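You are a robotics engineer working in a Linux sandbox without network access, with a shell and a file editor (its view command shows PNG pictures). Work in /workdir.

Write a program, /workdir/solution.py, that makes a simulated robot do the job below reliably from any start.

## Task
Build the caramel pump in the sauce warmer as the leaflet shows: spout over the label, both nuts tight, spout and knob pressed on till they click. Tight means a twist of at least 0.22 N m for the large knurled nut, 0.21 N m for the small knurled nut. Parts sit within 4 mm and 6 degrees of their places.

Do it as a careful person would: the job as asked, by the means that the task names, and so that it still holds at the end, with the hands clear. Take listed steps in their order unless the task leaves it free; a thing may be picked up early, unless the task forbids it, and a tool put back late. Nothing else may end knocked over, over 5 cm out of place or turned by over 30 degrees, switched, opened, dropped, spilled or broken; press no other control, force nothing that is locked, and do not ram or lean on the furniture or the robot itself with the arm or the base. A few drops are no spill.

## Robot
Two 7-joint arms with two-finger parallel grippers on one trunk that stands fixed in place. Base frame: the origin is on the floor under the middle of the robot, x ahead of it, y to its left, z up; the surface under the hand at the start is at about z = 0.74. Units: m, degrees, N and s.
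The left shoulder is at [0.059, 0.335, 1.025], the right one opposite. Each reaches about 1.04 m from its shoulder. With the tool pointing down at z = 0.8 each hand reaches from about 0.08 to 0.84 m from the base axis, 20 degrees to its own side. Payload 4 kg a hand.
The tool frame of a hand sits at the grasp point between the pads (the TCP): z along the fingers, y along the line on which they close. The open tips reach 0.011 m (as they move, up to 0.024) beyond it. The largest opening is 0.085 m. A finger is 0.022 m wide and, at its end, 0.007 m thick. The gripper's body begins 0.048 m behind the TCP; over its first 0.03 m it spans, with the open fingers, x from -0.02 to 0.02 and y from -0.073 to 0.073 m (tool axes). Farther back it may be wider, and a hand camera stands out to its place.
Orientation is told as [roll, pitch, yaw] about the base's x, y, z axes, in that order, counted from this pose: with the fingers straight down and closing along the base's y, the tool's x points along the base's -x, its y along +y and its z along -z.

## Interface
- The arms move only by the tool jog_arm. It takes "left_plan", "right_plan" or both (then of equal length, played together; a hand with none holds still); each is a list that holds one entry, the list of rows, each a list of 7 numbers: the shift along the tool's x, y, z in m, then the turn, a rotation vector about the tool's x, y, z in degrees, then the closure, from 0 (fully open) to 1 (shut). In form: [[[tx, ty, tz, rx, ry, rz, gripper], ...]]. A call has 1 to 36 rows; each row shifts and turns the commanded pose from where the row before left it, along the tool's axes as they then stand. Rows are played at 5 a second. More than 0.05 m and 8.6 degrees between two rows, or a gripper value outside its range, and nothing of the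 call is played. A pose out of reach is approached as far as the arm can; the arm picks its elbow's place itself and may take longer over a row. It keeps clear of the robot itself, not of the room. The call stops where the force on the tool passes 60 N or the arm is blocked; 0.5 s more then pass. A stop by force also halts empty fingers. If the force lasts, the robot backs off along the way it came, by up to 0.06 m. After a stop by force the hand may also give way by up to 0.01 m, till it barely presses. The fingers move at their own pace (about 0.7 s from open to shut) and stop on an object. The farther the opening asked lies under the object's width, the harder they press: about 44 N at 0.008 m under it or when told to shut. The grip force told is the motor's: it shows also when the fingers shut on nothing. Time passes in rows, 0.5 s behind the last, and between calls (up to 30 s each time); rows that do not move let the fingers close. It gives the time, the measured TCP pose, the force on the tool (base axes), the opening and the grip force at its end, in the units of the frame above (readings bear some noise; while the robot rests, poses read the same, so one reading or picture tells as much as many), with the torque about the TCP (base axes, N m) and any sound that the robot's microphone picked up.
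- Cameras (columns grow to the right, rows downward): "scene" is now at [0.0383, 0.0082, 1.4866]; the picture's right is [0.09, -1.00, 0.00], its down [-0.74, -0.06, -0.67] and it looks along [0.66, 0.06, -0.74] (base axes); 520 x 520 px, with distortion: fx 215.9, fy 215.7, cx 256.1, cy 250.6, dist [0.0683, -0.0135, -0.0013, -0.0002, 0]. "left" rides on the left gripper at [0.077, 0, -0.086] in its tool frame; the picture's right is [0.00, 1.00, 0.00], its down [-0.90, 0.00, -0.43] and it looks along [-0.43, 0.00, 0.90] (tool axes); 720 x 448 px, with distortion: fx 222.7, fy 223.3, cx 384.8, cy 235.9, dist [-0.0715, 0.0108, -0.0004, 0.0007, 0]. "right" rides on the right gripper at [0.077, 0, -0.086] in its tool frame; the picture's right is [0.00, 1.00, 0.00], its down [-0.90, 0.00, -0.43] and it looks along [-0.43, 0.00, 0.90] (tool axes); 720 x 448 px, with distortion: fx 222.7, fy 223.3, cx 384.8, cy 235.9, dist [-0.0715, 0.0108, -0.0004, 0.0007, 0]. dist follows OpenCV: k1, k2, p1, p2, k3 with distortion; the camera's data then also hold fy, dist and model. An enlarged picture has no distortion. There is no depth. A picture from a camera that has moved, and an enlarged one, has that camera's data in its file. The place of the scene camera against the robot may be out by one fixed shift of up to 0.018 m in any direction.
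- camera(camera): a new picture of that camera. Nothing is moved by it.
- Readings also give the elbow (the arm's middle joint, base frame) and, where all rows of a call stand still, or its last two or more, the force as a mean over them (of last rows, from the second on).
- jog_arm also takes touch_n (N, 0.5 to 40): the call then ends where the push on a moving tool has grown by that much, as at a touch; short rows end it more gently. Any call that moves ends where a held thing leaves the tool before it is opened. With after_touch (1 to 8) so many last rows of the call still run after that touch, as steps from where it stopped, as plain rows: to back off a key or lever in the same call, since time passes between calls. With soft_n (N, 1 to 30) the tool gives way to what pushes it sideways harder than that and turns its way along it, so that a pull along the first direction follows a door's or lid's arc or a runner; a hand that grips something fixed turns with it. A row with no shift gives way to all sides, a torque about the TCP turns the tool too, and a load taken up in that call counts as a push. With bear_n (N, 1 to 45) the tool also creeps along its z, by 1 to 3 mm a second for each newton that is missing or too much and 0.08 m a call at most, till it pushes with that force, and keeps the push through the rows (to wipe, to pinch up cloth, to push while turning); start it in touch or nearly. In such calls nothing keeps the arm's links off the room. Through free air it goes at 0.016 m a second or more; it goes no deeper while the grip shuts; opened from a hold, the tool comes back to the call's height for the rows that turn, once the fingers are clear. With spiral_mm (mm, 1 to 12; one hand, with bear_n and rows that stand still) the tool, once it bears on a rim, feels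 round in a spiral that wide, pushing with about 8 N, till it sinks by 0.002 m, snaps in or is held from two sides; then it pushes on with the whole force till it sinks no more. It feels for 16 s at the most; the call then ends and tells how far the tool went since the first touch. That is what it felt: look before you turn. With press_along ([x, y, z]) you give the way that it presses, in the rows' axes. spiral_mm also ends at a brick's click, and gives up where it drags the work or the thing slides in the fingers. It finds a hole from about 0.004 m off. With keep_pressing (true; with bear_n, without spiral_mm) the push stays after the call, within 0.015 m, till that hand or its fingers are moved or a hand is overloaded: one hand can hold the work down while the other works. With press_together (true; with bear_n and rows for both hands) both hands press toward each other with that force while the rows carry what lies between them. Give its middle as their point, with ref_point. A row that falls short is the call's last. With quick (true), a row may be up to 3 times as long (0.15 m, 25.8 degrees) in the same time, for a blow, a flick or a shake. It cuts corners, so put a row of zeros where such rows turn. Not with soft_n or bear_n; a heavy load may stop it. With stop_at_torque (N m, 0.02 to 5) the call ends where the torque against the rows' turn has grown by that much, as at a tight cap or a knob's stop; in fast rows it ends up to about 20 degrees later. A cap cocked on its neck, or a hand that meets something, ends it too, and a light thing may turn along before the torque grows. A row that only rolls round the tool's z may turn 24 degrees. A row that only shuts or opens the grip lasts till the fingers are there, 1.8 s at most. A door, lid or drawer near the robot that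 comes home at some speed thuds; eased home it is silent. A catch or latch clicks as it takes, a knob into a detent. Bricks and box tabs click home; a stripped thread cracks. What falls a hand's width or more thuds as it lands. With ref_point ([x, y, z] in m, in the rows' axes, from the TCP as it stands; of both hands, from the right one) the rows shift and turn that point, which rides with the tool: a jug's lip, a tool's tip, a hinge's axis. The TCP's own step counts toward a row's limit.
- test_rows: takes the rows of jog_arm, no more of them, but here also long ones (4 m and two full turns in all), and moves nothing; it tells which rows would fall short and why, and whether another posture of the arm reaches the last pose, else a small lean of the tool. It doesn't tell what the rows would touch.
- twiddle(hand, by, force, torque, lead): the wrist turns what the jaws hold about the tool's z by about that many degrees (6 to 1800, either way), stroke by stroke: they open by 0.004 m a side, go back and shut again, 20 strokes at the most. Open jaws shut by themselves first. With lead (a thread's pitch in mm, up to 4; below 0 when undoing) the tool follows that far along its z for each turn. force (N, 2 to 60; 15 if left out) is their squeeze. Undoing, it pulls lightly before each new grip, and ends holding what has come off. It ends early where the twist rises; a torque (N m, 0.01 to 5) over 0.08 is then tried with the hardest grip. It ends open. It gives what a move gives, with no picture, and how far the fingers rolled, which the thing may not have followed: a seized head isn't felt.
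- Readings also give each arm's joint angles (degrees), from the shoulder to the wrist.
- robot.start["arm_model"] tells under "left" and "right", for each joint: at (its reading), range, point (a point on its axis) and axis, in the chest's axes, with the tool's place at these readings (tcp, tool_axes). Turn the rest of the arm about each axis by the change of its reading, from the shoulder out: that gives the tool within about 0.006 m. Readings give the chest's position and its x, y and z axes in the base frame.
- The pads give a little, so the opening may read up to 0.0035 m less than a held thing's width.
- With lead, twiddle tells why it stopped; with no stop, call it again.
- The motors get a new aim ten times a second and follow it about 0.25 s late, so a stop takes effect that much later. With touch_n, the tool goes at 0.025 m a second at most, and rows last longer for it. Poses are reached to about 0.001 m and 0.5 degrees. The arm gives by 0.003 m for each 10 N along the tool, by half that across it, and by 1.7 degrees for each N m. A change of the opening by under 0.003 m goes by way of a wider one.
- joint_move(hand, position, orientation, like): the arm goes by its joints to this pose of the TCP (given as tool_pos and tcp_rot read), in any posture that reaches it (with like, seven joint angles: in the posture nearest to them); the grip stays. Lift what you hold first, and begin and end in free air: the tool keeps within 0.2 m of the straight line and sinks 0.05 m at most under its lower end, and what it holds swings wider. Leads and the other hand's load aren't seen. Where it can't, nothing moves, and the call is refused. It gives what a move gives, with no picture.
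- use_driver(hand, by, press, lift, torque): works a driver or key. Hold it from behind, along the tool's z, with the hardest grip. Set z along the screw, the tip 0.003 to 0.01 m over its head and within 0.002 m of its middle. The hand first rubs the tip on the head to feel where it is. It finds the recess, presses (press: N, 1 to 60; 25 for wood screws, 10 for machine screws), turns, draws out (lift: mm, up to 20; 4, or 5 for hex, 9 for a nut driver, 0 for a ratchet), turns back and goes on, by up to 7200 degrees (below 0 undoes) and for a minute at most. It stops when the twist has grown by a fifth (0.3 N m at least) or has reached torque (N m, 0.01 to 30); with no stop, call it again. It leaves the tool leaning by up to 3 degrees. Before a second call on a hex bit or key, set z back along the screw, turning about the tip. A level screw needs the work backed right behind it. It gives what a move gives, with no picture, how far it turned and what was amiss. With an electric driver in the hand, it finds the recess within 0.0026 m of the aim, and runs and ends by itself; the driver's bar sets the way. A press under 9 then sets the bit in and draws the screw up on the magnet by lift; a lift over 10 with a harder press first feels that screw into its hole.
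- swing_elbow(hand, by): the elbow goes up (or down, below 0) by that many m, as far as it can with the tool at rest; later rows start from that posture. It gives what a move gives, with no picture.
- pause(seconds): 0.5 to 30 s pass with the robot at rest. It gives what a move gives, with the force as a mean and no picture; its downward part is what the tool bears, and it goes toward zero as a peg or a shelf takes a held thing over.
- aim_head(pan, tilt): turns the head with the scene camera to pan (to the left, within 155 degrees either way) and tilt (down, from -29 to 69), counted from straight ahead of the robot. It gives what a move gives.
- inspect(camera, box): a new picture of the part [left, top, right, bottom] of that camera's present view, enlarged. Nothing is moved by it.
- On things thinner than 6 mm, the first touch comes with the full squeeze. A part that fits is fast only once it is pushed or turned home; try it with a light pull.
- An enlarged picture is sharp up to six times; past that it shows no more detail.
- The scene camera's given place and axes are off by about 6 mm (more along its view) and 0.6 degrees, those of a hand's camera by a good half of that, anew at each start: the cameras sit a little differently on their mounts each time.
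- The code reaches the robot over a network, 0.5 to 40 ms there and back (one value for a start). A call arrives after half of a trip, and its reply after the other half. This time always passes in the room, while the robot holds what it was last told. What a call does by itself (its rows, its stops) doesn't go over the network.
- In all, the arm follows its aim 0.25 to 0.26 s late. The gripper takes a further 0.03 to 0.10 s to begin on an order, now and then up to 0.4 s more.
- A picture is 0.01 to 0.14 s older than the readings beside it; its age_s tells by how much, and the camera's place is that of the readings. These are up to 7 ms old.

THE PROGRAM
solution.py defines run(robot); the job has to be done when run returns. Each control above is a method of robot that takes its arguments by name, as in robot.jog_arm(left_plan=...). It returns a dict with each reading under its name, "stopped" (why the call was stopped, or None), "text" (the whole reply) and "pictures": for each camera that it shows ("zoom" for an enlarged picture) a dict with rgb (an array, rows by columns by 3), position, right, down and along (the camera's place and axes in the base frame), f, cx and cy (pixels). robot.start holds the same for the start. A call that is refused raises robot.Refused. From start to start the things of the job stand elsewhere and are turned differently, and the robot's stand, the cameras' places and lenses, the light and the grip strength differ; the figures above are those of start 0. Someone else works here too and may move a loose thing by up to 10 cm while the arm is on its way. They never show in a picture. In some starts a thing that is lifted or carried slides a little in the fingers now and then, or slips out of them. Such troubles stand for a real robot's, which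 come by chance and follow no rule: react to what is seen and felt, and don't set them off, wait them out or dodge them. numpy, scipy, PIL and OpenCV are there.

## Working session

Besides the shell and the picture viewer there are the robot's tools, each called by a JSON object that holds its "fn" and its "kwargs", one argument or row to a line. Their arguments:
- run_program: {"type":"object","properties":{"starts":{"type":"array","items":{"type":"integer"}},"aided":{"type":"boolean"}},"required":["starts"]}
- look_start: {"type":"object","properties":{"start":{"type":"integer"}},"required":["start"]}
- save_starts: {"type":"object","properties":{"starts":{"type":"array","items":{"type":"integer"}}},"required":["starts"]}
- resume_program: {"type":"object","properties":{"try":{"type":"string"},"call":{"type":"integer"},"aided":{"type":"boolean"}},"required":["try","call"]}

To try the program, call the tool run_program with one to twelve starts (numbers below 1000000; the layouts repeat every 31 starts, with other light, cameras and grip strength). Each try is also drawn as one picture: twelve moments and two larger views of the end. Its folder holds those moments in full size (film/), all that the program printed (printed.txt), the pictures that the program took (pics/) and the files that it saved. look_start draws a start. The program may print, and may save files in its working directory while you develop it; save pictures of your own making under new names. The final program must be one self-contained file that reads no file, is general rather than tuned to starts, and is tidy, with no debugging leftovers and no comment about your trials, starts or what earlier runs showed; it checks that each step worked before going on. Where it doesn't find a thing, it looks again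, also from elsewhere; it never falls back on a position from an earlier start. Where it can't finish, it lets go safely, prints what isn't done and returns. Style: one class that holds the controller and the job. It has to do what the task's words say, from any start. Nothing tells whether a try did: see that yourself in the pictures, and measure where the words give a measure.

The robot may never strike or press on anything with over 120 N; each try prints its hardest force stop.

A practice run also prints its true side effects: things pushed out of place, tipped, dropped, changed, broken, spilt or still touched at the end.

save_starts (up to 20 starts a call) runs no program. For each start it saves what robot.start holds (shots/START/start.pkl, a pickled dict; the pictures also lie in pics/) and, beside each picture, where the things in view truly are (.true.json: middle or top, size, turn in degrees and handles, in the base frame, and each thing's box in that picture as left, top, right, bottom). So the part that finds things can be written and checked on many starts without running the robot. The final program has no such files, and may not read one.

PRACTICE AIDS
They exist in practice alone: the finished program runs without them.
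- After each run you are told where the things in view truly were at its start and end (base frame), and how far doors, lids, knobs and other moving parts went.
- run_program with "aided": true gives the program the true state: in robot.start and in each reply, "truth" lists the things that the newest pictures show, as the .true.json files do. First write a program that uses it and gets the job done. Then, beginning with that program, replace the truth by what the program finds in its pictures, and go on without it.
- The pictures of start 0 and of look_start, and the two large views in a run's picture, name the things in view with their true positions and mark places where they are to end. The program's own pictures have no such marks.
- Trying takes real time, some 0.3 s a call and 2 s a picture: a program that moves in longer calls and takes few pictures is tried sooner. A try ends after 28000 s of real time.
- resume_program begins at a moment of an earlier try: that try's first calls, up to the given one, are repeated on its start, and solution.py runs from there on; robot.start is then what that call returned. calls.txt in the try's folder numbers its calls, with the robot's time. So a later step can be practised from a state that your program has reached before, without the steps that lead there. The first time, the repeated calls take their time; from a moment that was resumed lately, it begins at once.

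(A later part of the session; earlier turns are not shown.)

```bash
cd /workdir && cat src/00_head.py src/10_models.py
```

```text
"""Builds the caramel pump in the sauce warmer, in the order of the leaflet.

Every thing has a small model made of boxes and cylinders.  The hand cameras find a thing by
matching its model's edges and colours; a planner then picks a hand and a grasp that suit both
the place where it lies and its seat, by way of the table where it has to be stood up or passed
to the other hand.  Lengths are in metres (the model tables in millimetres), angles in degrees,
and poses are 4 x 4 matrices in the base frame.
"""
from itertools import product
from types import SimpleNamespace

import cv2
import numpy as np
from scipy.ndimage import distance_transform_edt, gaussian_filter1d
from scipy.spatial import ConvexHull
from scipy.spatial.transform import Rotation

MM = 0.001
TABLE = 0.74
X, Y, Z = np.eye(3)
HANDS = ('left', 'right')
SIDE = {'left': 1, 'right': -1}
SHOULDER = np.array([0.06, 0.33, 1.025])
UPPER_ARM, FOREARM, WRIST_TO_TCP = 0.4208, 0.3143, 0.3095
JOINT_LIMITS = np.array([[-100, -30, -1, 9, -130, 15, -150], [75, 115, 1, 135, 130, 112, 150]])
FULL_OPENING = 0.085
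FINGERS_DOWN = np.diag([-1.0, 1.0, -1.0])
MAP_CORNER, MAP_CELLS = np.array([0.1, -0.9]), (1100, 1700)
WORK_AREA = np.array([[0.27, -0.76], [1.03, 0.62]])
SUPPORTS = ('warmer', 'drying board', 'cover', 'well', 'first collar', 'second collar')
PIXELS_PER_METRE = 1500
SURE, LIKELY, FAINT = 0.55, 0.38, 0.15
RELAY_COST = 5


# ---------------------------------------------------------------------------------- geometry

def turn(vector):
    """Rotation matrix (or matrices) of a rotation vector in degrees."""
    return Rotation.from_rotvec(np.radians(vector)).as_matrix()


def angles(matrix):
    """Rotation vector in degrees of a rotation matrix."""
    return np.degrees(Rotation.from_matrix(matrix).as_rotvec())


def frame(origin=(0, 0, 0), rotation=np.eye(3)):
    origin, rotation = np.asarray(origin, float), np.asarray(rotation)
    pose = np.zeros(np.broadcast_shapes(origin.shape[:-1], rotation.shape[:-2]) + (4, 4))
    pose[..., :3, :3], pose[..., :3, 3], pose[..., 3, 3] = rotation, origin, 1
    return pose


def place(pose, points):
    """Points given in the pose's frame, in the frame around it."""
    return points @ np.swapaxes(pose[..., :3, :3], -1, -2) + pose[..., None, :3, 3]


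def shifted(pose, shift):
    return frame(pose[..., :3, 3] + shift, pose[..., :3, :3])


def backed(pose, distance):
    """A tool pose drawn back along its fingers."""
    return shifted(pose, -np.asarray(distance)[..., None] * pose[..., :3, 2])


def norm(vectors):
    return np.sqrt(dot(vectors, vectors))


def unit(vectors):
    return vectors / np.maximum(norm(vectors), 1e-12)[..., None]


def dot(a, b):
    return np.einsum('...i,...i', a, b)


def between(a, b):
    return np.degrees(np.arccos(np.clip(dot(unit(a), unit(b)), -1, 1)))


def swing(a, b):
    """Rotation vector of the shortest turn from direction a to direction b."""
    return unit(np.cross(a, b)) * between(a, b)[..., None]


def wrap(degrees):
    return (degrees + 180) % 360 - 180


def grid(*axes):
    return np.stack(np.meshgrid(*axes, indexing='ij'), -1).reshape(-1, len(axes))


def spread(low, high, step):
    return np.linspace(low, high, int(np.ceil(abs(high - low) / step - 1e-6)) + 1)


# ------------------------------------------------------------------------------------- solids

def box(x, y, z, colour=None):
    """A solid box from its three ranges in mm."""
    limits = np.sort([x, y, z]) * MM
    return SimpleNamespace(shape='box', pose=frame(limits.mean(1)), colour=colour,
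                           half=np.diff(limits)[:, 0] / 2)


def rod(start, end, radius, colour=None):
    """A solid cylinder between two points in mm."""
    start, end = np.array(start) * MM, np.array(end) * MM
    return SimpleNamespace(shape='rod', pose=frame((start + end) / 2, turn(swing(Z, end - start))),
                           half=np.array([radius * MM, radius * MM, norm(end - start) / 2]),
                           colour=colour)


def post(radius, low, high, colour=None, x=0):
    return rod((x, 0, low), (x, 0, high), radius, colour)


def sphere(radius, colour):
    return SimpleNamespace(shape='ball', pose=frame(radius * MM * Z), colour=colour,
                           half=np.full(3, radius * MM))


def tub(outer, inner, floor, height, colour):
    """The four walls and the floor of an open box, from its half sizes in mm."""
    (a, b), (c, d) = outer, inner
    return ([box((-c, c), (-d, d), (0, floor), colour)]
            + [box((s * c, s * a), (-b, b), (0, height), colour) for s in (-1, 1)]
            + [box((-a, a), (s * d, s * b), (0, height), colour) for s in (-1, 1)])


def moved(solids, pose):
    return [SimpleNamespace(**{**vars(solid), 'pose': pose @ solid.pose}) for solid in solids]


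def surface(solid, step):
    """Points on a solid's surface, about a step apart."""
    a, b, c = solid.half
    if solid.shape == 'box':
        points = grid(spread(-a, a, step), spread(-b, b, step), spread(-c, c, step))
        points = points[(np.abs(points) > solid.half - 1e-9).any(1)]
    else:
        rings = [(a, z) for z in spread(-c, c, step)]
        rings += [(r, z) for r in spread(0, a, step)[:-1] for z in (-c, c)]
        if solid.shape == 'ball':
            rings = [(a * np.sin(t), a * np.cos(t)) for t in spread(0, np.pi, 0.8)]
        points = np.array([(r * np.cos(t), r * np.sin(t), z) for r, z in rings
                           for t in spread(0, 2 * np.pi, min(0.53, step / max(r, 1e-6)))[1:]])
    return place(solid.pose, points)


def distance_to(solids, points):
    """How far each point is from the nearest solid; zero inside."""
    nearest = np.full(points.shape[:-1], np.inf)
    for solid in solids:
        local = np.abs((points - solid.pose[:3, 3]) @ solid.pose[:3, :3])
        if solid.shape == 'box':
            apart = norm(np.maximum(local - solid.half, 0))
        elif solid.shape == 'rod':
            apart = np.hypot(np.maximum(norm(local[..., :2]) - solid.half[0], 0),
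                             np.maximum(local[..., 2] - solid.half[2], 0))
        else:
            apart = np.maximum(norm(local) - solid.half[0], 0)
        nearest = np.minimum(nearest, apart)
    return nearest


def first_hit(solids, eyes, points, shrink=0.0):
    """Which solid each ray from an eye through a point meets first (-1 for none), and where:
    0 at the eye, 1 at the point."""
    which, where = np.full(points.shape[:-1], -1), np.full(points.shape[:-1], np.inf)
    for index, solid in enumerate(solids):
        half = solid.half - shrink
        if half.min() <= 0:
            continue
        start = (eyes - solid.pose[:3, 3]) @ solid.pose[:3, :3] / half
        ray = (points - eyes) @ solid.pose[:3, :3] / half + 1e-12
        curved = {'box': 0, 'rod': 2, 'ball': 3}[solid.shape]
        enter, leave = 0.0, np.inf
        for axis in range(curved, 3):
            middle, reach = -start[..., axis] / ray[..., axis], np.abs(1 / ray[..., axis])
            enter, leave = np.maximum(enter, middle - reach), np.minimum(leave, middle + reach)
        if curved:
            start, ray = start[..., :curved], ray[..., :curved]
            middle = -dot(start, ray) / dot(ray, ray)
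            reach = np.sqrt(np.maximum(middle ** 2 - (dot(start, start) - 1) / dot(ray, ray), 0))
            enter, leave = np.maximum(enter, middle - reach), np.minimum(leave, middle + reach)
        hit = (enter < leave) & (enter < where)
        which, where = np.where(hit, index, which), np.where(hit, enter, where)
    return which, where


def fingertip(opening):
    """How far the fingertips reach beyond the TCP at this opening."""
    return -0.0325 + np.sqrt(0.0571 ** 2 - (opening / 2 - 0.0055) ** 2)


def finger_solids(opening):
    half, tip = opening / 2 / MM, fingertip(opening) / MM
    return [box((-x, x), (s * (half + inner), s * (half + outer)), (tip - back, tip - front))
            for s in (-1, 1) for x, inner, outer, front, back in
            ((11, 0, 7.5, 0, 38), (8, 7, 14, 8, 38), (14, 0, 22, 37, 46), (14, 0, 32, 44, 56), (18, 0, 40, 56, 70))]


HAND_SOLIDS = [box((-20, 20), (-66, 66), (-95, -50)), post(44, -150, -70), post(47, -350, -150),
               box((40, 97), (-18, 18), (-125, -78)), box((20, 80), (-46, 46), (-185, -130)),
               box((-55, -30), (-22, 22), (-120, -80))]
CAMERA_MOUNT = frame((0.077, 0, -0.086), turn(-25.5 * Y) @ turn(90 * Z))


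# ------------------------------------------------------------------------------------- models
# An edge is a row of points, each with its direction and, for the flank of a round thing, the
# radius by which the outline stands off.

def line(start, end, radius=0):
    start, end = np.array(start, float), np.array(end, float)
    count = int(np.clip(norm(end - start) / 2.5, 2, 20))
    points = start + (np.arange(count)[:, None] + 0.5) / count * (end - start)
    return np.c_[points * MM, np.tile([*unit(end - start), radius * MM], (count, 1))]


def flanks(start, end, radius):
    return np.vstack([line(start, end, radius), line(end, start, radius)])


def ring(radius, z, x=0, y=0):
    around = spread(0, 2 * np.pi, max(0.16, 2 / radius))[1:]
    out = np.c_[np.cos(around), np.sin(around), 0 * around]
    return np.c_[(radius * out + [x, y, z]) * MM, np.cross(Z, out), 0 * around]


def drum(radius, low, high, x=0):
    return np.vstack([ring(radius, low, x), ring(radius, high, x),
                      flanks((x, 0, low), (x, 0, high), radius)])


def border(a, b, z, corner=2):
    """The four sides of a level rectangle, without its corners."""
    return np.vstack([line((s * a, s * (corner - b), z), (s * a, s * (b - corner), z)) for s in (1, -1)]
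                     + [line((s * (a - corner), s * b, z), (s * (corner - a), s * b, z)) for s in (1, -1)])


def globe(radius, z):
    edge = ring(radius, z)
    edge[:, :2], edge[:, 6] = 0, radius * MM
    return edge


def site(centre, width, depths, closing=Y, offsets=(0,), cost=0, pinch=False):
    """A place for the pads, in mm: how far the fingertips may pass it (best first), the line
    along which they close, and how far off their middle it may lie. A pinch is a light hold with
    the very tips, only good for getting a thing out of a corner."""
    return SimpleNamespace(centre=np.array(centre) * MM, width=width * MM, depths=depths,
                           closing=closing, offsets=offsets, cost=cost, pinch=pinch,
                           opening=(width + (4 if pinch else 8)) * MM)


def model(name, solids, edges, anchor, rests=((0, 0, 0),), symmetry=1, two_ended=False, sites=()):
    """A thing: its solids and edges, a point with a telling colour (and another when it lies), the
    turns in which it can rest, how many turns about z leave it the same, and where to take it."""
    points = np.vstack([surface(solid, max(0.005, solid.half.max() / 10)) for solid in solids])
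    size, centre = np.ptp(points, axis=0).max(), (points.min(0) + points.max(0)) / 2
    chance = np.random.default_rng(0)
    inner = [place(solid.pose, solid.half * chance.uniform(-0.55, 0.55, (90 // len(solids), 3)))
             for solid in solids]
    outer = points[chance.integers(len(points), size=120)]
    outer = outer + unit(chance.normal(size=outer.shape)) * (0.004 + size / 25)
    rests = [frame([*-(rotation @ anchor[0])[:2] * MM, -(points @ rotation[2]).min()], rotation)
             for rotation in turn(rests)]
    turns = frame(rotation=turn(np.arange(symmetry)[:, None] * 360 / symmetry * Z))
    if two_ended:
        turns = np.vstack([turns, turns @ frame(2 * centre, turn(180 * Y))])
    return SimpleNamespace(
        name=name, solids=solids, edges=np.vstack(edges), groups=edges, points=points, size=size, centre=centre,
        hulls=[surface(solid, 1) for solid in solids], probes=np.vstack([*inner, outer]),
        anchor=np.array(anchor[0]) * MM, anchor_colours=anchor[1:], rests=rests, symmetry=symmetry,
        turns=turns, sites=sites, sketches=None, choices=None, pose=None, last_seen=None, leads=[],
        enough=LIKELY, dropped=False, may_lie=name in ('spout', 'plunger', 'spring'))


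ROUND = 24
ANY_WAY_UP = ((0, 0, 0), (0, 90, 0), (0, 180, 0))
ASIDE = (0, -5, 5)


def nut(name, radius, bore, thread):
    return model(name, [post(radius, 0, 18, 'steel'), post(bore, 17, 18.1), post(thread, -0.1, 1)],
                 [ring(radius - 1, 18), ring(bore, 18), ring(radius - 1, 0), ring(thread, 0),
                  flanks((0, 0, 1), (0, 0, 17), radius)],
                 ((0, 0, 9), 'steel'), ANY_WAY_UP, ROUND,
                 sites=[site((0, 0, 9), 2 * radius - 1, (7, 5, 3, 1), offsets=ASIDE)])


def ball(name, radius):
    return model(name, [sphere(radius, 'shiny')], [globe(0.95 * radius, radius)],
                 ((0, 0, radius), 'shiny'), symmetry=ROUND,
                 sites=[site((0, 0, radius), 2 * radius, (radius - 2, 3.5, 2.5), offsets=ASIDE)]
                 + [site((0, 0, radius), 2 * radius, depths, turn(slope * X) @ Y, ASIDE, 3, True)
                    for slope, depths in ((0, (2.5,)), (10, (2.5,)), (19, (1.5,)), (25, (0,)), (28, (-1,)))])


def collar(name):
    return model(name, [post(12, 0, 12, 'yellow'), post(6.75, -0.1, 12.1)],
                 [drum(12, 0, 12), ring(6.75, 0), ring(6.75, 12)],
                 ((0, 0, 6), 'yellow'), ANY_WAY_UP[:2], ROUND, True,
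                 [site((0, 0, 6), 24, (4, 2.5, 1), offsets=ASIDE)])


def leaflet():
    lean = frame((-0.0955, 0, 0), turn(28 * Y))
    sheet = [box((0, 3), (-210, 210), (z, z + 30), 'other') for z in range(0, 300, 30)]
    rim = np.vstack([line((0, -210, z), (0, 210, z)) for z in (0, 300)]
                    + [line((0, y, 0), (0, y, 300)) for y in (-210, 210)])
    return model('leaflet', moved(sheet, lean)
                 + [box((-96, 96), (-210, 210), (0, 3), 'other'), box((40, 80), (-150, 150), (3, 230))],
                 [np.c_[place(lean, rim[:, :3]), rim[:, 3:6] @ lean[:3, :3].T, rim[:, 6]],
                  border(96, 210, 2.4)], ((0, 0, 0), 'other'))


def catalogue():
    """All things on the table, the ones that are easiest to tell first."""
    cups = ((-110, 7.5, 4.9, 22), (-60, 6, 3.3, 22), (-5, 8, 8, 26), (50, 16.5, 13, 19), (110, 10, 6.9, 26))
    bends = ((0, 0, 23), (0, 0, 56.2), (-73.4, 0, 56.2), (-84.4, 0, 37.7))
    return [
        leaflet(),
        model('warmer',
              tub((100, 65), (66.5, 29.5), 12, 80, 'steel')
              + [box((-11, 11), (s * 65, s * 87), (0, 8), 'steel') for s in (-1, 1)]
              + [rod((0, y, 8), (0, y, 10.5), 4.5) for y in (-77, 77)],
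              [border(99.4, 62.9, 80, 12), border(68, 31, 80, 6), *(ring(4.3, 10.5, 0, y) for y in (-77, 77))],
              ((83, 0, 80), 'steel')),
        model('drying board',
              [box((-135, 135), (-35, 35), (0, 8), 'white')]
              + [post(radius, 8, top, x=x) for x, radius, _, top in cups],
              [border(135.5, 35.5, 6.5)] + [ring(r, top, x) for x, *radii, top in cups for r in set(radii)],
              ((-32, 0, 8), 'white')),
        model('well', tub((65, 28), (62.8, 25.8), 4, 94, 'cream'),
              [border(65, 28, 94, 6), border(62.8, 25.8, 94, 6), border(65, 28, 0, 6)]
              + [line((x, y, 4), (x, y, 90)) for x in (-64, 64) for y in (-27, 27)],
              ((0, 0, 47), 'cream'), ((0, 0, 0), (90, 0, 0), (0, 90, 0), (180, 0, 0)), 2,
              sites=[site((0, 0, 84), 56, (12, 8, 3)), site((0, 0, 12), 56, (8,), cost=1),
                     *(site((45, 0, z), 56, (10,), cost=3) for z in (15, 47, 80)),
                     site((63.9, 0, 86), 2.2, (10, 5), X, cost=6)]),
        model('cover',
              [box((-65, 65), (-28, 28), (0, 10), 'black'), post(17.4, -0.1, 10.1, x=28),
               post(11.5, -0.1, 10.1, x=-36)],
              [border(65, 28, 10), border(65, 28, 0), ring(17.4, 10, 28), ring(11.5, 10, -36)],
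              ((-7, 0, 5), 'black'),
              sites=[site((x, 0, 5), 56, (3.5, 2, 0), cost=cost) for x, cost in ((-8, 0), (-14, 1), (4, 1))]),
        model('body',
              [box((-61, 61), (-24, 24), (0, 10), 'steel'),
               post(15.5, 10, 113, 'mirror', 28), post(20, 87, 91, x=28), post(17, 91, 110, x=28),
               post(9.7, 10, 113, 'mirror', -36), post(14.5, 87, 91, x=-36), post(11, 91, 110, x=-36)],
              [border(61, 24, 10, 7), border(61, 24, 0, 7), ring(15.5, 113, 28), ring(13.7, 113, 28),
               ring(9.7, 113, -36), ring(8.3, 113, -36), flanks((28, 0, 12), (28, 0, 86), 15.5),
               flanks((-36, 0, 12), (-36, 0, 86), 9.7)],
              ((-6, 0, 5), 'steel'), ((0, 0, 0), (93, 0, 0), (-93, 0, 0)),
              sites=[site((28, 0, 104), 33.5, (8, 5, 2), X), site((28, 0, 55), 31, (10, 5), X, cost=2)]),
        model('knob', [post(19, 0, 24, 'brown'), post(5, -0.1, 1)],
              [ring(19, 19), ring(18.7, 1), ring(5, 0), ring(4.5, 0), flanks((0, 0, 2), (0, 0, 19), 18.8)],
              ((0, 0, 12), 'brown'), ANY_WAY_UP, ROUND,
              sites=[site((0, 0, 12), 37.5, (9, 6, 3), offsets=ASIDE)]),
        collar('first collar'),
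        collar('second collar'),
        model('spout',
              [post(7, 0, 20, 'steel'), post(7.3, 4.5, 7.5, 'red'), post(10.5, 20, 23)]
              + [rod(a, b, 6.4, 'steel') for a, b in zip(bends, bends[1:])],
              [ring(7.6, 4), ring(7.6, 7.3), ring(10.8, 19.8), ring(10.8, 23.2), ring(4.5, 0),
               flanks((0, 0, 8), (0, 0, 19), 7.5), flanks((0, 0, 25), (0, 0, 46), 6.4),
               flanks((-11, 0, 56.2), (-66, 0, 56.2), 6.4), flanks((-77, 0, 50.1), bends[3], 6.4)],
              ((0, 0, 6), 'red'), ((97, 0, 0), (-97, 0, 0)),
              sites=[site((x, 0, 56.2), 12.8, (5, 4, 3), turn(slope * X) @ Z, ASIDE, cost)
                     for x, cost in ((-26, 0), (-38, 2), (-52, 5)) for slope in (-7, 0, 7)]
              + [site((0, 0, 40), 12.8, (5, 3), turn(slope * Z) @ X, ASIDE, 8) for slope in (-12, 0, 12)]),
        model('plunger',
              [post(12.5, 0, 12, 'white'), post(12.7, 4, 8, 'red'), post(5, 12, 76, 'mirror'),
               post(3.8, 76, 88, 'mirror')],
              [drum(12.5, 0, 12), ring(12.6, 4), ring(12.6, 8), ring(3.8, 88),
               flanks((0, 0, 14), (0, 0, 75), 5), flanks((0, 0, 77), (0, 0, 87), 3.8)],
              ((0, 0, 6), 'steel', 'red'), ((0, 0, 0), (0, 96.5, 0)), ROUND,
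              sites=[site((0, 0, 66), 10, (12, 6, 3.5, 2), offsets=ASIDE),
                     site((0, 0, 46), 10, (6, 4, 2), offsets=ASIDE, cost=1),
                     site((0, 0, 6), 25, (4, 1), offsets=ASIDE, cost=2),
                     site((0, 0, 82), 7.6, (3, 1.5), offsets=ASIDE, cost=4)]),
        nut('large nut', 22, 6.25, 17),
        nut('small nut', 15.5, 8.15, 11),
        model('spring', [post(12, 0, 55, 'shiny'), post(8, -0.1, 55.1)],
              [drum(11.7, 0.5, 54.5), ring(9.7, 0.5), ring(9.7, 54.5)],
              ((0, 0, 27.5), 'shiny'), ANY_WAY_UP[:2], ROUND, True,
              [site((0, 0, 44), 24, (9, 5, 2), offsets=ASIDE), site((0, 0, 27.5), 55, (8, 4), Z, cost=4)]),
        ball('large ball', 9),
        ball('small ball', 6.5),
    ]


def step(part, base, offset, entry, release, seat, pressed=False):
    return SimpleNamespace(part=part, base=base, offset=offset * MM, entry=TABLE + entry * MM,
                           release=TABLE + release * MM, seat=TABLE + seat * MM, pressed=pressed)


# The leaflet: each part, what it goes on and how far along that, and the heights of its foot
# over the table where it enters, where it is let go and where it ends.
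STEPS = [step('well', 'warmer', 0, 80, 12, 12), step('body', 'well', 0, 106, 16, 16),
         step('small ball', 'body', -36, 129, 129, 25), step('large ball', 'body', 28, 129, 129, 26),
         step('spring', 'body', 28, 129, 101, 46), step('plunger', 'body', 28, 129, 101, 101),
         step('cover', 'body', 0, 129, 120, 107),
         step('small nut', 'body', -36, 129, 124, 124), step('large nut', 'body', 28, 129, 124, 124),
         step('spout', 'small nut', 0, 135, 115, 115, pressed=True),
         step('first collar', 'plunger', 0, 189, 172, 135),
         step('second collar', 'plunger', 0, 189, 172, 147),
         step('knob', 'plunger', 0, 189, 178, 178, pressed=True)]
BALLS, OVER_THE_ROD = ('large ball', 'small ball'), ('cover', 'large nut')
NUT_TIGHT, NUT_TORQUE, NUT_PITCH = TABLE + 117 * MM, 0.3, 2.4
TILTS = np.r_[-165:-60:15, -60:60:10, 60:181:15]


def grasps(thing):
    """All tool poses in a thing's frame that take it by a site without touching it elsewhere,
    with the site, the cost and the length of the straight approach of each."""
    found = []
    for spot in thing.sites:
        ahead = unit(np.cross(spot.closing, X if abs(spot.closing[0]) < 0.5 else Y))
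        sides = (1,) if thing.symmetry == ROUND else (1, -1)
        side, tilt, rank, offset = grid(sides, TILTS, range(len(spot.depths)), spot.offsets).T
        closing = side[:, None] * spot.closing
        along = turn(tilt[:, None] * spot.closing) @ ahead
        axes = np.stack([np.cross(closing, along), closing, along], -1)
        short = fingertip(spot.width) - np.array(spot.depths)[rank] * MM
        poses = frame(spot.centre - along * short[:, None] + axes[..., 0] * offset[:, None] * MM, axes)
        points = place(np.linalg.inv(poses), thing.points)
        hand = finger_solids(spot.opening) + HAND_SOLIDS
        clear = distance_to(hand, points).min(1) > 0.3 * (spot.opening - spot.width)
        clear &= distance_to(finger_solids(spot.width + 2 * MM), points).min(1) > 0
        nearest = np.where(norm(points[..., :2]) < 0.035, points[..., 2], 1).min(1)
        approach = np.clip(fingertip(spot.width) - nearest + 0.012, 0.03, 0.07)
        cost = spot.cost + 0.5 * rank + 0.1 * np.abs(offset)
        found += [SimpleNamespace(pose=poses[i], site=spot, cost=cost[i], approach=approach[i])
                  for i in np.flatnonzero(clear)]
    return found


# Colours as logarithms of red over green, blue over green and brightness, once the table is
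# brought to its usual blue: the middle and the spread of each.
COLOURS = {'table': ((-0.26, 0.28, 0), (0.19, 0.19, 9)), 'steel': ((0, 0, 0), (0.17, 0.17, 9)),
           'white': ((0, 0, 0.7), (0.14, 0.14, 0.55)), 'black': ((0, 0, -0.8), (0.18, 0.18, 0.7)),
           'cream': ((0.08, -0.22, 0), (0.12, 0.15, 9)), 'yellow': ((0.2, -1.05, 0), (0.25, 0.6, 9)),
           'brown': ((0.47, -0.35, 0), (0.25, 0.35, 9)), 'red': ((0.8, -0.35, 0), (0.5, 0.5, 9)),
           'mirror': ((-0.08, 0.08, 0), (0.25, 0.25, 9))}
CHANNELS = [*COLOURS, 'other', 'shiny']
EDGE, DIRECTIONS = len(CHANNELS), 8
SIGHT_LINES = unit(np.array([p for p in grid(*[range(-3, 4)] * 3) if np.abs(p).max() == 3], float))


def outline(thing, eyes):
    """A thing's edge points as seen from each eye in its own frame, and which of them show."""
    centres, tangents, radii = np.split(thing.edges, [3, 6], axis=1)
    points = centres + radii * unit(np.cross(tangents, eyes[:, None] - centres))
    return points, first_hit(thing.solids, eyes[:, None], points, 0.7 * MM)[1] > 1


def templates(thing, eyes):
    """What each eye in a thing's frame should see: points, the direction of the edge at each
    (if it is one), and the channel that should answer there, with the hidden ones (-1) last."""
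    points, shown = outline(thing, eyes)
    tangents = np.broadcast_to(thing.edges[:, 3:6], points.shape)
    shown &= norm(np.cross(tangents, unit(points - eyes[:, None]))) > 0.25
    probes = np.broadcast_to(thing.probes, (len(eyes), *thing.probes.shape))
    colours = np.array([CHANNELS.index(s.colour) if s.colour else -1 for s in thing.solids] + [0])
    met = colours[first_hit(thing.solids, eyes[:, None], probes)[0]]
    met[(first_hit(thing.solids, eyes[:, None], probes, -2 * MM)[0] >= 0) & (met == 0)] = -1
    channels = np.hstack([np.where(shown, EDGE, -1), met])
    order = np.argsort((channels < 0) + np.arange(channels.shape[1]) * 0.618 % 1)
    rows = np.arange(len(eyes))[:, None]
    return (np.float32(np.hstack([points, probes]))[rows, order],
            np.float32(np.hstack([tangents, 0 * probes]))[rows, order], channels[rows, order])
```

```bash
cd /workdir && cat src/20_motion.py src/30_seeing.py
```

```text
class PumpBuilder:
    """The controller of the two arms and the job that they do."""

    def __init__(self, robot):
        self.robot = robot
        self.readings = robot.start
        self.aim = {hand: self.pose(hand) for hand in HANDS}
        self.opening = dict.fromkeys(HANDS, FULL_OPENING)
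        self.lens = {hand: robot.start['pictures'][hand] for hand in HANDS}
        self.mount_error = {hand: np.eye(4) for hand in HANDS}
        self.hand_points = np.vstack([surface(solid, 0.016) for solid in HAND_SOLIDS])
        self.cast = {}
        self.table_sides = None
        self.things = {thing.name: thing for thing in catalogue()}
        self.built = []
        self.failed_grasps = []
        self.held = None
        self.active = None
        self.snapped = False

    # ------------------------------------------------------------------------------ moving

    def call(self, control, **arguments):
        reply = getattr(self.robot, control)(**arguments)
        if 'left_tool_pos' in reply:
            self.readings = reply
        self.snapped |= any(sound in str(reply.get('heard')) for sound in ('snap', 'click'))
        return reply

    def pose(self, hand):
        rotation = Rotation.from_euler('xyz', self.readings[f'{hand}_tcp_rot'], degrees=True)
        return frame(self.readings[f'{hand}_tool_pos'], rotation.as_matrix() @ FINGERS_DOWN)

    def gap(self, hand):
        return self.readings[f'{hand}_opening']

    def follow(self, hand, poses, step=0.04, still=0, **options):
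        """Move straight from pose to pose; True if the hand got to the last one."""
        closure = float(np.clip(1 - self.opening[hand] / FULL_OPENING, 0, 1))
        rows, last = [], self.aim[hand]
        for pose in poses:
            shift, spin = pose[:3, 3] - last[:3, 3], angles(last[:3, :3].T @ pose[:3, :3])
            count = max(1, int(np.ceil(max(norm(shift) / step, norm(spin) / 8) - 1e-6)))
            for i in range(count):
                axes = last[:3, :3] @ turn(spin * i / count)
                rows.append([*(shift @ axes / count).tolist(), *(spin / count).tolist(), closure])
            last = pose
        rows += [[0.0] * 6 + [closure]] * still
        for first in range(0, len(rows), 36):
            reply = self.call('jog_arm', **{f'{hand}_plan': [rows[first:first + 36]]}, **options)
            upset = self.dropped(hand) or reply['stopped'] or any('out of reach' in key for key in reply)
            if upset:
                break
        now = self.pose(hand)
        arrived = (not upset and norm(now[:3, 3] - last[:3, 3]) < 0.009
                   and norm(angles(now[:3, :3].T @ last[:3, :3])) < 2.5)
        self.aim[hand] = last if arrived and 'bear_n' not in options else now
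        return arrived

    def dropped(self, hand):
        """Whether the held thing has just left the fingers; its place is then unknown."""
        thing = self.held
        if not thing or (self.gap(hand) > thing.least_gap and 'left the tool' not in str(self.readings['stopped'])):
            return False
        print(f'The {thing.name} slipped out of the fingers.')
        thing.last_seen = place(self.pose(hand) @ thing.grip, thing.centre[None])[0]
        thing.pose = self.held = None
        thing.dropped = thing.may_lie = True
        return True

    def settle(self, hand, goal, tolerance=0.0006):
        """Go slowly to a near pose, and correct until the hand is that close across z."""
        for _ in range(7):
            if not self.follow(hand, [goal], step=0.008, still=1):
                return False
            now = self.pose(hand)
            error, spin = now[:3, 3] - goal[:3, 3], angles(now[:3, :3] @ goal[:3, :3].T)
            if norm(error[:2]) < tolerance and abs(error[2]) < 0.0012 and norm(spin) < 0.5:
                break
            self.aim[hand] = frame(goal[:3, 3] + 0.4 * error, turn(0.7 * spin) @ goal[:3, :3])
        return True

    def set_fingers(self, hand, opening):
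        self.opening[hand] = opening
        self.follow(hand, [self.aim[hand]])

    def joints(self, hand, poses):
        """Joint angles that reach these poses with the elbow up, and whether the arm can."""
        mirror = np.array([1, SIDE[hand], 1])
        along, across = poses[..., :3, 2] * mirror, poses[..., :3, 1] * mirror * SIDE[hand]
        reach = poses[..., :3, 3] * mirror - WRIST_TO_TCP * along - SHOULDER
        azimuth = np.arctan2(reach[..., 1], reach[..., 0])
        cosine = (dot(reach, reach) - UPPER_ARM ** 2 - FOREARM ** 2) / (2 * UPPER_ARM * FOREARM)
        elbow = np.arccos(np.clip(cosine, -1, 1))
        shoulder = (np.arctan2(norm(reach[..., :2]), reach[..., 2])
                    - np.arctan2(FOREARM * np.sin(elbow), UPPER_ARM + FOREARM * np.cos(elbow)))
        out = np.stack([np.cos(azimuth), np.sin(azimuth), 0 * azimuth], -1)
        slope = (shoulder + elbow)[..., None]
        forearm = np.sin(slope) * out + np.cos(slope) * Z
        hinge, bend = np.cross(Z, out), unit(np.cross(forearm, along))
        twist = np.arctan2(dot(np.cross(hinge, bend), forearm), dot(hinge, bend))
        roll = np.arctan2(dot(np.cross(bend, -across), along), dot(bend, -across))
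        joints = np.degrees(np.stack([-azimuth, shoulder, 0 * elbow, elbow, twist,
                                      np.radians(between(forearm, along)), roll], -1))
        within = ((joints > JOINT_LIMITS[0]) & (joints < JOINT_LIMITS[1])).all(-1)
        return joints, within & (norm(poses[..., :2, 3]) > 0.28)

    def height_map(self, margin, without=()):
        """The top of whatever stands within the margin of each millimetre of the table."""
        tops = []
        for thing in self.things.values():
            if thing.pose is not None and thing is not self.held and thing.name not in without:
                for points in thing.hulls:
                    points = place(thing.pose, points)
                    tops.append((points[:, 2].max(), (points[:, 1::-1] - MAP_CORNER[::-1]) / MM))
        heights = np.full(MAP_CELLS, TABLE, np.float32)
        for top, outline in sorted(tops, key=lambda item: item[0]):
            outline = cv2.convexHull(np.round(outline).astype(np.int32))
            cv2.fillConvexPoly(heights, outline, float(top))
            cv2.polylines(heights, [outline], True, float(top), 2 * round(margin / MM) + 1)
        return heights

    @staticmethod
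    def clearance(heights, points):
        """How far each set of points stays above a height map, or above each of several."""
        cells = np.rint((points[..., :2] - MAP_CORNER) / MM).astype(int)
        cells = np.clip(cells, 0, np.array(MAP_CELLS) - 1)
        return (points[..., 2] - heights[..., cells[..., 0], cells[..., 1]]).min(-1)

    @staticmethod
    def finger_points(opening):
        return np.vstack([surface(solid, 0.008) for solid in finger_solids(opening)])

    def route(self, hand, goal):
        """Poses from the hand's aim to the goal that pass over everything, or None."""
        start = self.aim[hand]
        points = [self.hand_points, self.finger_points(self.gap(hand))]
        if self.held:
            points.append(place(self.held.grip, self.held.points))
        points, heights = np.vstack(points), self.height_map(0.012)
        a, b = start[:3, 3], goal[:3, 3]
        lean = swing(start[:3, 2], goal[:3, 2])
        twist = angles((turn(lean) @ start[:3, :3]).T @ goal[:3, :3])[2]
        roll = self.joints(hand, start)[0][6]
        roll += 360 * round((self.readings[f'{hand}_joint angles'][6] - roll) / 360)
        rolled = self.joints(hand, goal)[0][6] - roll
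        twist += 360 * round((SIDE[hand] * rolled - twist) / 360)
        inward = unit((SHOULDER * [1, SIDE[hand], 1] - (a + b) / 2) * [1, 1, 0])
        aside = unit(np.cross(Z, b - a))
        floor = min(a[2], b[2]) if self.held else max(min(a[2], b[2]), TABLE + 0.15)
        best = None
        detours = 0 * Z, 0.08 * inward, -0.1 * inward, 0.2 * inward, 0.12 * aside, -0.12 * aside
        for detour, pace in product(detours, (0, 0.9, -0.9)):
            length = norm((b - a)[:2]) + 1.5 * norm(detour)
            count = int(max(length / 0.03, (abs(twist) + norm(lean)) / 7.5)) + 1
            share = np.linspace(0, 1, 3 * count + 1)[:, None]
            leaned = share + pace * share * (1 - share)
            poses = frame(a + share * (b - a) + np.sin(np.pi * share) * detour,
                          turn(leaned * lean) @ start[:3, :3] @ turn(share * twist * Z))
            needed = poses[:, 2, 3] + 0.015 - self.clearance(heights, place(poses, points))
            needed = np.array([needed[max(0, 3 * i - 2):3 * i + 3].max() for i in range(count + 1)])
            needed[[0, -1]] = np.maximum(needed[[0, -1]], [a[2], b[2]])
            poses = poses[::3]
            apart = norm(poses[:, None, :2, 3] - poses[None, :, :2, 3])
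            needed = (needed - 1.2 * apart).max(1)
            for rank, lowest in enumerate((floor, max(a[2], b[2]), min(floor, TABLE + 0.1), TABLE)):
                poses[:, 2, 3] = np.maximum(needed, lowest)
                joints = self.joints(hand, poses)[0]
                if joints[:, 3].min() > 5 and joints[:, 5].max() < 116:
                    awkward = np.maximum(JOINT_LIMITS[0] - joints, joints - JOINT_LIMITS[1]).clip(0).max()
                    climb = max(0, needed.max() - max(a[2], b[2], floor))
                    cost = 1.5 * norm(detour) + 0.01 * abs(pace) + 0.02 * (rank + awkward) + 2 * climb
                    if best is None or cost < best[0]:
                        best = cost, [*poses.copy(), goal]
            if best and best[0] < 0.05 + 1.5 * norm(detour):
                break

    def travel(self, hand, goal):
        """Take a hand to a pose in free air, with the other arm out of the way."""
        if self.active not in (None, hand):
            self.park(self.active)
        if not self.held and self.readings[f'{hand}_joint angles'][5] < -5:
            self.park(hand, afresh=True)
        self.active = hand
        for _ in range(2):
            path = self.route(hand, goal)
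            if path is None:
                return False
            if self.follow(hand, path, step=0.03 if self.held else 0.045, still=1):
                return True
            if self.readings['stopped']:
                return False
        return False

    def park(self, hand, afresh=False):
        """Draw an arm back to its own side, and give it its usual posture again."""
        rest = frame((0.33, 0.56 * SIDE[hand], 1.08), turn(180 * Z) @ FINGERS_DOWN)
        self.active = None
        if afresh or not self.travel(hand, rest):
            self.follow(hand, [shifted(self.aim[hand], max(0, 1.08 - self.aim[hand][2, 3]) * Z)])
            self.call('joint_move', hand=hand, position=rest[:3, 3].tolist(),
                      orientation=[0, 0, 180], like=self.joints(hand, rest)[0].tolist())
            self.aim[hand] = self.pose(hand)
        self.active = None

    # ------------------------------------------------------------------------------ seeing

    def snap(self, hand, points, margin=0.03):
        """An enlarged picture of these points from where the hand is."""
        lens = self.lens[hand]
        rays = place(np.linalg.inv(self.pose(hand) @ CAMERA_MOUNT), points)
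        flat = np.clip(rays[:, :2] / np.maximum(rays[:, 2:], 0.01), -1.5, 1.5)
        square = dot(flat, flat)[:, None]
        pixels = flat * (1 + lens['dist'][0] * square + lens['dist'][1] * square ** 2) * lens['f']
        pixels += [lens['cx'], lens['cy']]
        distance, limits = norm(rays.mean(0)), np.array(lens['rgb'].shape[1::-1])
        half = np.clip(np.ptp(pixels, axis=0) / 2 + margin / distance * lens['f'], [64, 40], limits / 2)
        middle = np.clip((pixels.min(0) + pixels.max(0)) / 2, half, limits - half)
        area = np.r_[middle - half, middle + half].astype(int).tolist()
        return self.view(hand, self.call('inspect', camera=hand, box=area)['pictures']['zoom'], distance)

    def view(self, hand, picture, distance):
        """A picture with its camera, and a copy at the scale at which things are searched for."""
        axes = Rotation.from_matrix(np.transpose([picture[key] for key in ('right', 'down', 'along')]))
        sharp = np.ascontiguousarray(picture['rgb'])
        zoom = max(1, picture['f'] / distance / PIXELS_PER_METRE)
        return SimpleNamespace(
            hand=hand, mount=frame(picture['position'], axes.as_matrix()), sharp=sharp, zoom=zoom,
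            rgb=cv2.resize(sharp, None, fx=1 / zoom, fy=1 / zoom, interpolation=cv2.INTER_AREA),
            focal=picture['f'] / zoom, centre=(np.array([picture['cx'], picture['cy']]) + 0.5) / zoom - 0.5,
            own=moved(finger_solids(self.gap(hand)) + HAND_SOLIDS[:1], self.pose(hand)),
            scale=picture['f'] / zoom / distance, maps=None, explained=set())

    def camera(self, view):
        return view.mount @ self.mount_error[view.hand]

    def project(self, view, points):
        """Pixels of points in the base frame, and whether they lie in the picture."""
        camera = self.camera(view)
        rays = (points - camera[:3, 3]) @ camera[:3, :3]
        pixels = view.focal * rays[..., :2] / np.maximum(rays[..., 2:], 0.01) + view.centre
        return pixels, ((pixels > 3) & (pixels < np.array(view.rgb.shape[1::-1]) - 4)).all(-1)

    @staticmethod
    def shades(rgb):
        logs = np.log(cv2.GaussianBlur(rgb.astype(np.float32), (0, 0), 0.8) + 6)
        return logs @ np.float32([[1, 0, 1 / 3], [-1, -1, 1 / 3], [0, 1, 1 / 3]])

    def balance(self, hand, views):
        """Learn a camera's colour cast from the table, which fills most of these views."""
        shades = np.vstack([self.shades(view.rgb[::6, ::6]).reshape(-1, 3) for view in views])
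        blue = shades[:, 1] - shades[:, 0]
        self.cast[hand] = np.float32(np.median(shades[blue > np.median(blue)], 0) - COLOURS['table'][0])

    def find_table(self, views):
        spots = np.c_[grid(*(np.arange(low, high, 0.01) for low, high in WORK_AREA.T))]
        spots, blue = np.c_[spots, np.full(len(spots), TABLE)], np.zeros(len(spots), bool)
        for view in views:
            pixels, inside = self.project(view, spots)
            wide = cv2.erode(self.maps(view)[0], np.ones((25, 25)))
            blue[inside] |= wide[tuple(pixels[inside, ::-1].astype(int).T)] > 150
        self.table_sides = ConvexHull(spots[blue, :2]).equations

    def inside_table(self, spots):
        """How far these spots are from the nearest edge of the table."""
        return 0.01 - (spots[:, :2] @ self.table_sides[:, :2].T + self.table_sides[:, 2]).max(1)

    def maps(self, view):
        """For each pixel, 0 to 200: how well it fits each colour and each direction of an edge."""
        if view.maps is None:
            shades = self.shades(view.rgb) - self.cast[view.hand]
            fits = [1 / (1 + norm((shades - np.float32(middle)) / np.float32(width)) ** 6)
                    for middle, width in COLOURS.values()]
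< truncated lines 277-285 >
...t(dx, dx) + dot(dy, dy)))
            fits += [0.5 + (even * np.cos(double) + odd * np.sin(double)) / (2 * power + 0.002)
                     for double in np.arange(DIRECTIONS, dtype=np.float32) * 2 * np.pi / DIRECTIONS]
            view.maps = (200 * np.clip(fits, 0, 1)).astype(np.uint8)
        return view.maps

    def others(self, thing):
        return [other for other in self.things.values() if other is not thing and other.pose is not None]

    def cover(self, view, hulls):
        """The part of a view that these convex things take up."""
        covered = np.zeros(view.rgb.shape[:2], np.uint8)
        for hull in hulls:
            pixels = np.clip(self.project(view, hull)[0], -9999, 9999)
            cv2.fillConvexPoly(covered, cv2.convexHull(pixels.astype(np.int32)), 1)
        return covered

    def explain(self, view, wanted):
        """Make what is known to be in a view count as background, and wipe out its edges."""
        known = {other.name for other in self.others(wanted)} | {'fingers'}
        if not view.explained <= known:
            view.maps, view.explained = None, set()
        maps = self.maps(view)
        for name in known - view.explained:
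            thing = self.things.get(name)
            hulls = [surface(solid, 1) for solid in (moved(thing.solids, thing.pose) if thing else view.own[:-1])]
            covered = cv2.dilate(self.cover(view, hulls), np.ones((7, 7)))
            traced = covered.copy()
            if name in SUPPORTS and covered.any():
                tops = self.cover(view, [hull[hull[:, 2] > hull[:, 2].max() - 2 * MM] for hull in hulls])
                traced &= 1 - cv2.dilate(tops, np.ones((11, 11)))
                points, tangents = self.visible_edges(thing, thing.pose, view)
                reach = tangents * max(0.002, thing.size / 40)
                for ends in self.project(view, np.stack([points - reach, points + reach], 1))[0].astype(int):
                    cv2.line(traced, *ends.tolist(), 1, 3)
            maps[0, covered > 0] = 200
            maps[EDGE:, traced > 0] = 100
            maps[CHANNELS.index('shiny'), traced > 0] //= 2
        view.explained = known

    def unhidden(self, thing, view, points):
        """Which points lie in the picture and behind neither the fingers nor another thing."""
        eye, middle = self.camera(view)[:3, 3], points.reshape(-1, 3).mean(0)
        solids = list(view.own)
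        for other in self.others(thing):
            offset, sight = place(other.pose, other.centre[None])[0] - eye, unit(middle - eye)
            if norm(offset - dot(offset, sight) * sight) < 0.7 * (other.size + thing.size):
                solids += moved(other.solids, other.pose)
        return self.project(view, points)[1] & (first_hit(solids, eye, points, 0.4 * MM)[1] > 1)

    def visible_edges(self, thing, pose, view):
        if not self.project(view, place(pose, thing.edges[:, :3]))[1].any():
            return np.zeros((2, 0, 3))
        points, shown = outline(thing, place(np.linalg.inv(pose), self.camera(view)[None, :3, 3]))
        points, tangents = place(pose, points[0]), thing.edges[:, 3:6] @ pose[:3, :3].T
        shown = shown[0] & self.unhidden(thing, view, points)
        shown &= norm(np.cross(tangents, unit(points - self.camera(view)[:3, 3]))) > 0.25
        return points[shown], tangents[shown]

    def rate(self, thing, poses, views, samples=None):
        """How well a thing's edges and colours at each pose agree with the views, from 0 to 1;
        roughly, if only so many samples are to be used."""
        if thing.sketches is None:
            thing.sketches = [part[:, :150] for part in templates(thing, thing.centre + 0.35 * SIGHT_LINES)]
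        tallies, best = np.zeros((2, 3, len(poses))), np.zeros(len(poses))
        centres = place(poses, thing.centre[None])[:, 0]
        for view in views:
            camera, (pixels, _) = self.camera(view), self.project(view, centres)
            reach = 0.4 * thing.size * view.focal / norm(centres - camera[:3, 3])
            half = np.array(view.rgb.shape[1::-1]) / 2
            chosen = np.flatnonzero((np.abs(pixels - half) < half + reach[:, None]).all(1))
            if not len(chosen):
                continue
            local = np.float32(np.linalg.inv(camera) @ poses[chosen])
            eyes = -np.einsum('ni,nij->nj', local[:, :3, 3], local[:, :3, :3])
            if samples:
                sight = ((eyes - thing.centre) @ SIGHT_LINES.T).argmax(1)
                points, tangents, channels = (part[sight, :samples] for part in thing.sketches)
            else:
                points, tangents, channels = templates(thing, eyes)
            x, y, z = np.swapaxes(local[:, :3, :3] @ np.swapaxes(points, 1, 2) + local[:, :3, 3:], 0, 1)
            dx, dy, dz = np.swapaxes(local[:, :3, :3] @ np.swapaxes(tangents, 1, 2), 0, 1)
            bearing = np.rint(np.arctan2(dy - dz * y / z, dx - dz * x / z) * (DIRECTIONS / np.pi)).astype(int)
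            u = (view.focal * x / z + float(view.centre[0] + 0.5)).astype(int)
            v = (view.focal * y / z + float(view.centre[1] + 0.5)).astype(int)
            inside = (u > 0) & (u < 2 * half[0]) & (v > 0) & (v < 2 * half[1])
            if not samples:
                inside &= self.unhidden(thing, view, place(poses[chosen], points))
            kinds = np.float32([channels == EDGE, (channels > 0) & (channels < EDGE), channels == 0])
            layers = channels + (channels == EDGE) * (bearing % DIRECTIONS)
            answers = np.float32(self.maps(view)[layers, v * inside, u * inside] * inside) / 200
            tally = np.array([dot(kinds, answers), dot(kinds, np.float32(inside))]) / np.maximum(kinds.sum(2), 1)
            tallies[..., chosen] += tally
            best[chosen] = np.maximum(best[chosen], self.merit(tally) * (tally[1, 0] > 0.8))
        return np.maximum(self.merit(tallies), best) if samples else self.merit(tallies)

    @staticmethod
    def merit(tally):
        edges, colour, around = tally[0] / np.maximum(tally[1], 1e-6)
        seen = np.minimum(1, tally[1, 0] / 0.5)
        return seen * (0.2 + 0.8 * np.maximum(2 * edges - 1, 0)) * colour * (0.4 + 0.6 * around)

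    def edge_offsets(self, view, pixels, normals, reach):
        """How far along its normal the nearest strong edge is from each pixel, and how strong."""
        pixels, reach = (pixels + 0.5) * view.zoom - 0.5, reach * view.zoom
        steps = np.arange(-int(2 * reach), int(2 * reach) + 1) / 2
        across = normals[:, None, None] * steps[:, None, None]
        along = (normals[:, ::-1] * [1, -1])[:, None, None] * np.arange(-2, 3)[:, None] * 1.3 * view.zoom
        where = np.float32(pixels[:, None, None] + across + along).reshape(len(pixels), -1, 2)
        profile = cv2.remap(view.sharp, where, None, cv2.INTER_LINEAR, borderMode=cv2.BORDER_REPLICATE)
        profile = np.log(profile.reshape(len(pixels), len(steps), -1, 3).mean(2) + 20)
        slope = norm(gaussian_filter1d(profile, 1.6, axis=1, order=1, mode='nearest')) * 2
        before, peak, after = slope[:, :-2], slope[:, 1:-1], slope[:, 2:]
        merit = (peak >= before) * (peak > after) * peak * np.exp(-1.2 * (steps[1:-1] / reach) ** 2)
        pick = np.arange(len(pixels)), merit.argmax(1)
        shift = (before - after)[pick] / np.minimum(2 * (before - 2 * peak + after)[pick], -1e-9)
        offset = steps[1:-1][pick[1]] + np.clip(shift, -1, 1) / 2
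        return offset / view.zoom, merit[pick] / (merit[pick] + 0.03)

    def fit(self, thing, pose, views, play, reach=2 * MM, pivot=None, calibrate=False):
        """Draw a thing's edges onto those in the views.  The play says how far it may shift (mm)
        and turn (degrees): a row of six, or of six for each of several ways."""
        play = np.diag(play) if np.ndim(play) == 1 else np.array(play)
        play = play * np.repeat([MM, np.pi / 180], 3)
        pivot, gone = place(pose, (thing.centre if pivot is None else pivot)[None])[0], np.zeros(len(play) + 6)
        hand, start, start_error = views[0].hand, pose, self.mount_error[views[0].hand]
        mount_play = calibrate * np.repeat([3 * MM, 0.008], 3)
        for share in (1, 1, 0.6, 0.6, 0.4, 0.4):
            rows, offsets, weights = [np.eye(len(gone))], [-gone], [np.ones(len(gone))]
            for view in views:
                points, tangents = self.visible_edges(thing, pose, view)
                if len(points) < 4:
                    continue
                camera, pixels = self.camera(view), self.project(view, points)[0]
                normals = unit(self.project(view, points + 1e-4 * tangents)[0] - pixels)[:, ::-1] * [1, -1]
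                depth = (points - camera[:3, 3]) @ camera[:3, 2]
                window = max(2.5 / view.zoom, share * reach * view.focal / depth.mean())
                offset, strength = self.edge_offsets(view, pixels, normals, window)
                pull = np.c_[normals * view.focal, -dot(normals, pixels - view.centre)] / depth[:, None]
                rays, push = (points - camera[:3, 3]) @ camera[:3, :3], pull @ camera[:3, :3].T
                rows.append(np.c_[np.c_[push, np.cross(points - pivot, push)] @ play.T,
                                  -np.c_[pull, np.cross(rays, pull)] * mount_play])
                offsets.append(offset)
                noise = 0.7 / view.zoom + 0.5 * MM * view.focal / depth.mean()
                weights.append(strength / (1 + (2.5 * offset / window) ** 2) / noise ** 2)
            root = np.sqrt(np.concatenate(weights))
            gone += np.linalg.lstsq(np.vstack(rows) * root[:, None], np.concatenate(offsets) * root, rcond=None)[0]
            motion, error = gone[:-6] @ play, gone[-6:] * mount_play
            pose = frame(pivot + motion[:3], turn(np.degrees(motion[3:]))) @ frame(-pivot) @ start
            self.mount_error[hand] = start_error @ frame(error[:3], turn(np.degrees(error[3:])))
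        return pose

    @staticmethod
    def resting_play(pose):
        return (5, 5, 0.1, 0.1, 0.1, 5) if abs(pose[2, 2]) > 0.999 else (5, 5, 0.3, 0.7, 0.7, 5)

    @staticmethod
    def hint(view, thing, colour):
        """The pixels that have a thing's telling colour and some edge near them."""
        span = np.ones((2 * int(min(0.25 * thing.size, 0.03) * view.scale) + 1,) * 2)
        coloured = cv2.dilate(view.maps[CHANNELS.index(colour)], span if thing.size < 0.05 else np.ones((5, 5)))
        return (coloured > 110) & (cv2.dilate(view.maps[EDGE:].max(0), span) > 150)

    def search(self, thing, views, rests=None, near=None):
        """Leads on where a thing may be, on the table or on other things, best first."""
        step = max(2 * MM, thing.size / 22)
        low, high = WORK_AREA if near is None else (near[:2] - 0.14, near[:2] + 0.14)
        spots = grid(np.arange(low[0], high[0], step), np.arange(low[1], high[1], step))
        heights = self.height_map(0, [thing.name])
        spots = np.c_[spots, -self.clearance(heights, np.c_[spots, 0 * spots[:, 0]][:, None])]
        spots = spots[(spots[:, 2] < TABLE + 0.125) & (self.inside_table(spots) > 0.015)]
        for view in views:
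            self.explain(view, thing)
        found = []
        for rest in thing.rests if rests is None else rests:
            upright, hinted = abs(rest[2, 2]) > 0.99, np.zeros(len(spots), bool)
            for view in views:
                hint = self.hint(view, thing, thing.anchor_colours[0 if upright else -1])
                pixels, inside = self.project(view, spots + place(rest, thing.anchor[None]))
                hinted[inside] |= hint[tuple(pixels[inside, ::-1].astype(int).T)]
            sweep = 360 / (thing.symmetry if upright else 1)
            yaws = np.arange(0, sweep, 360 if sweep < 20 else 8)
            yaws = yaws[np.abs(wrap(yaws)) < 90] if thing.name in ('warmer', 'leaflet') else yaws
            trials = np.c_[np.repeat(spots[hinted], len(yaws), 0), np.tile(yaws, hinted.sum())]
            if not len(trials):
                continue
            nudges = grid(*[(-1, 0, 1)] * 2, [0], (-1, 0, 1) if len(yaws) > 1 else [0]) * [step, step, 0, 8]
            poses = frame(trials[:, :3], turn(trials[:, 3:] * Z)) @ rest
            ratings = [self.rate(thing, poses[i:i + 4000], views, 32) for i in range(0, len(poses), 4000)]
            trials = trials[np.argsort(-np.concatenate(ratings))[:2500]]
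            for scale, keep in ((0.5, 24), (0.25, 12), (0.12, 8), (0, 5)):
                poses = frame(trials[:, :3], turn(trials[:, 3:] * Z)) @ rest
                ratings, kept = self.rate(thing, poses, views, 150), []
                while len(kept) < keep and ratings.max() > 0:
                    kept.append(ratings.argmax())
                    apart = np.abs(trials - trials[kept[-1]])
                    ratings[(norm(apart[:, :2]) < 1.5 * step) & (np.abs(wrap(apart[:, 3])) < 13)] = 0
                if not kept:
                    break
                trials = (trials[kept, None] + scale * nudges).reshape(-1, 4)
            for pose in poses[kept]:
                pose = self.fit(thing, pose, views, self.resting_play(pose), step)
                found.append(self.lead(thing, pose, views))
        return sorted(found, key=lambda lead: -lead.worth)

    def lead(self, thing, pose, views):
        """A pose with its rating, and its worth against the thing's other poses: more if it
        accounts for more edges, less if it is perched high up."""
        inner = place(pose, (thing.points[::5] + thing.centre) / 2)
        taken = distance_to([s for other in self.others(thing) for s in moved(other.solids, other.pose)], inner)
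        rating = self.rate(thing, pose[None], views)[0] * (1 - 0.8 * np.mean(taken == 0))
        edges = outline(thing, thing.centre + 0.3 * pose[None, 2, :3])[1].sum()
        perched = place(pose, thing.points)[:, 2].min() > TABLE + 0.015
        return SimpleNamespace(pose=pose, rating=rating, worth=rating * edges ** 0.4 * (0.6 if perched else 1))

    def leaning(self, thing, pose, views):
        """The best pose near this one in which a thing leans on whatever is under it."""
        heights, chance = self.height_map(0, [thing.name]), np.random.default_rng(0)
        poses = pose[None]
        for scale in (1, 0.6, 0.35, 0.2):
            poses = poses[chance.integers(len(poses), size=700)]
            centres = place(poses, thing.centre[None])[:, 0]
            shifts, leans = chance.normal(0, scale, (2, len(poses), 3))
            poses = (frame(centres + shifts * (0.003 + thing.size / 20), turn(leans * [13, 13, 6]))
                     @ frame(-centres) @ poses)
            poses = shifted(poses, -self.clearance(heights, place(poses, thing.points))[:, None] * Z)
            poses = poses[np.argsort(-self.rate(thing, poses, views, 150))[:10]]
        leads = [self.lead(thing, self.fit(thing, pose, views, (2, 2, 1.5, 3, 3, 3)), views) for pose in poses[:3]]
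        return max(leads, key=lambda lead: lead.rating)
```

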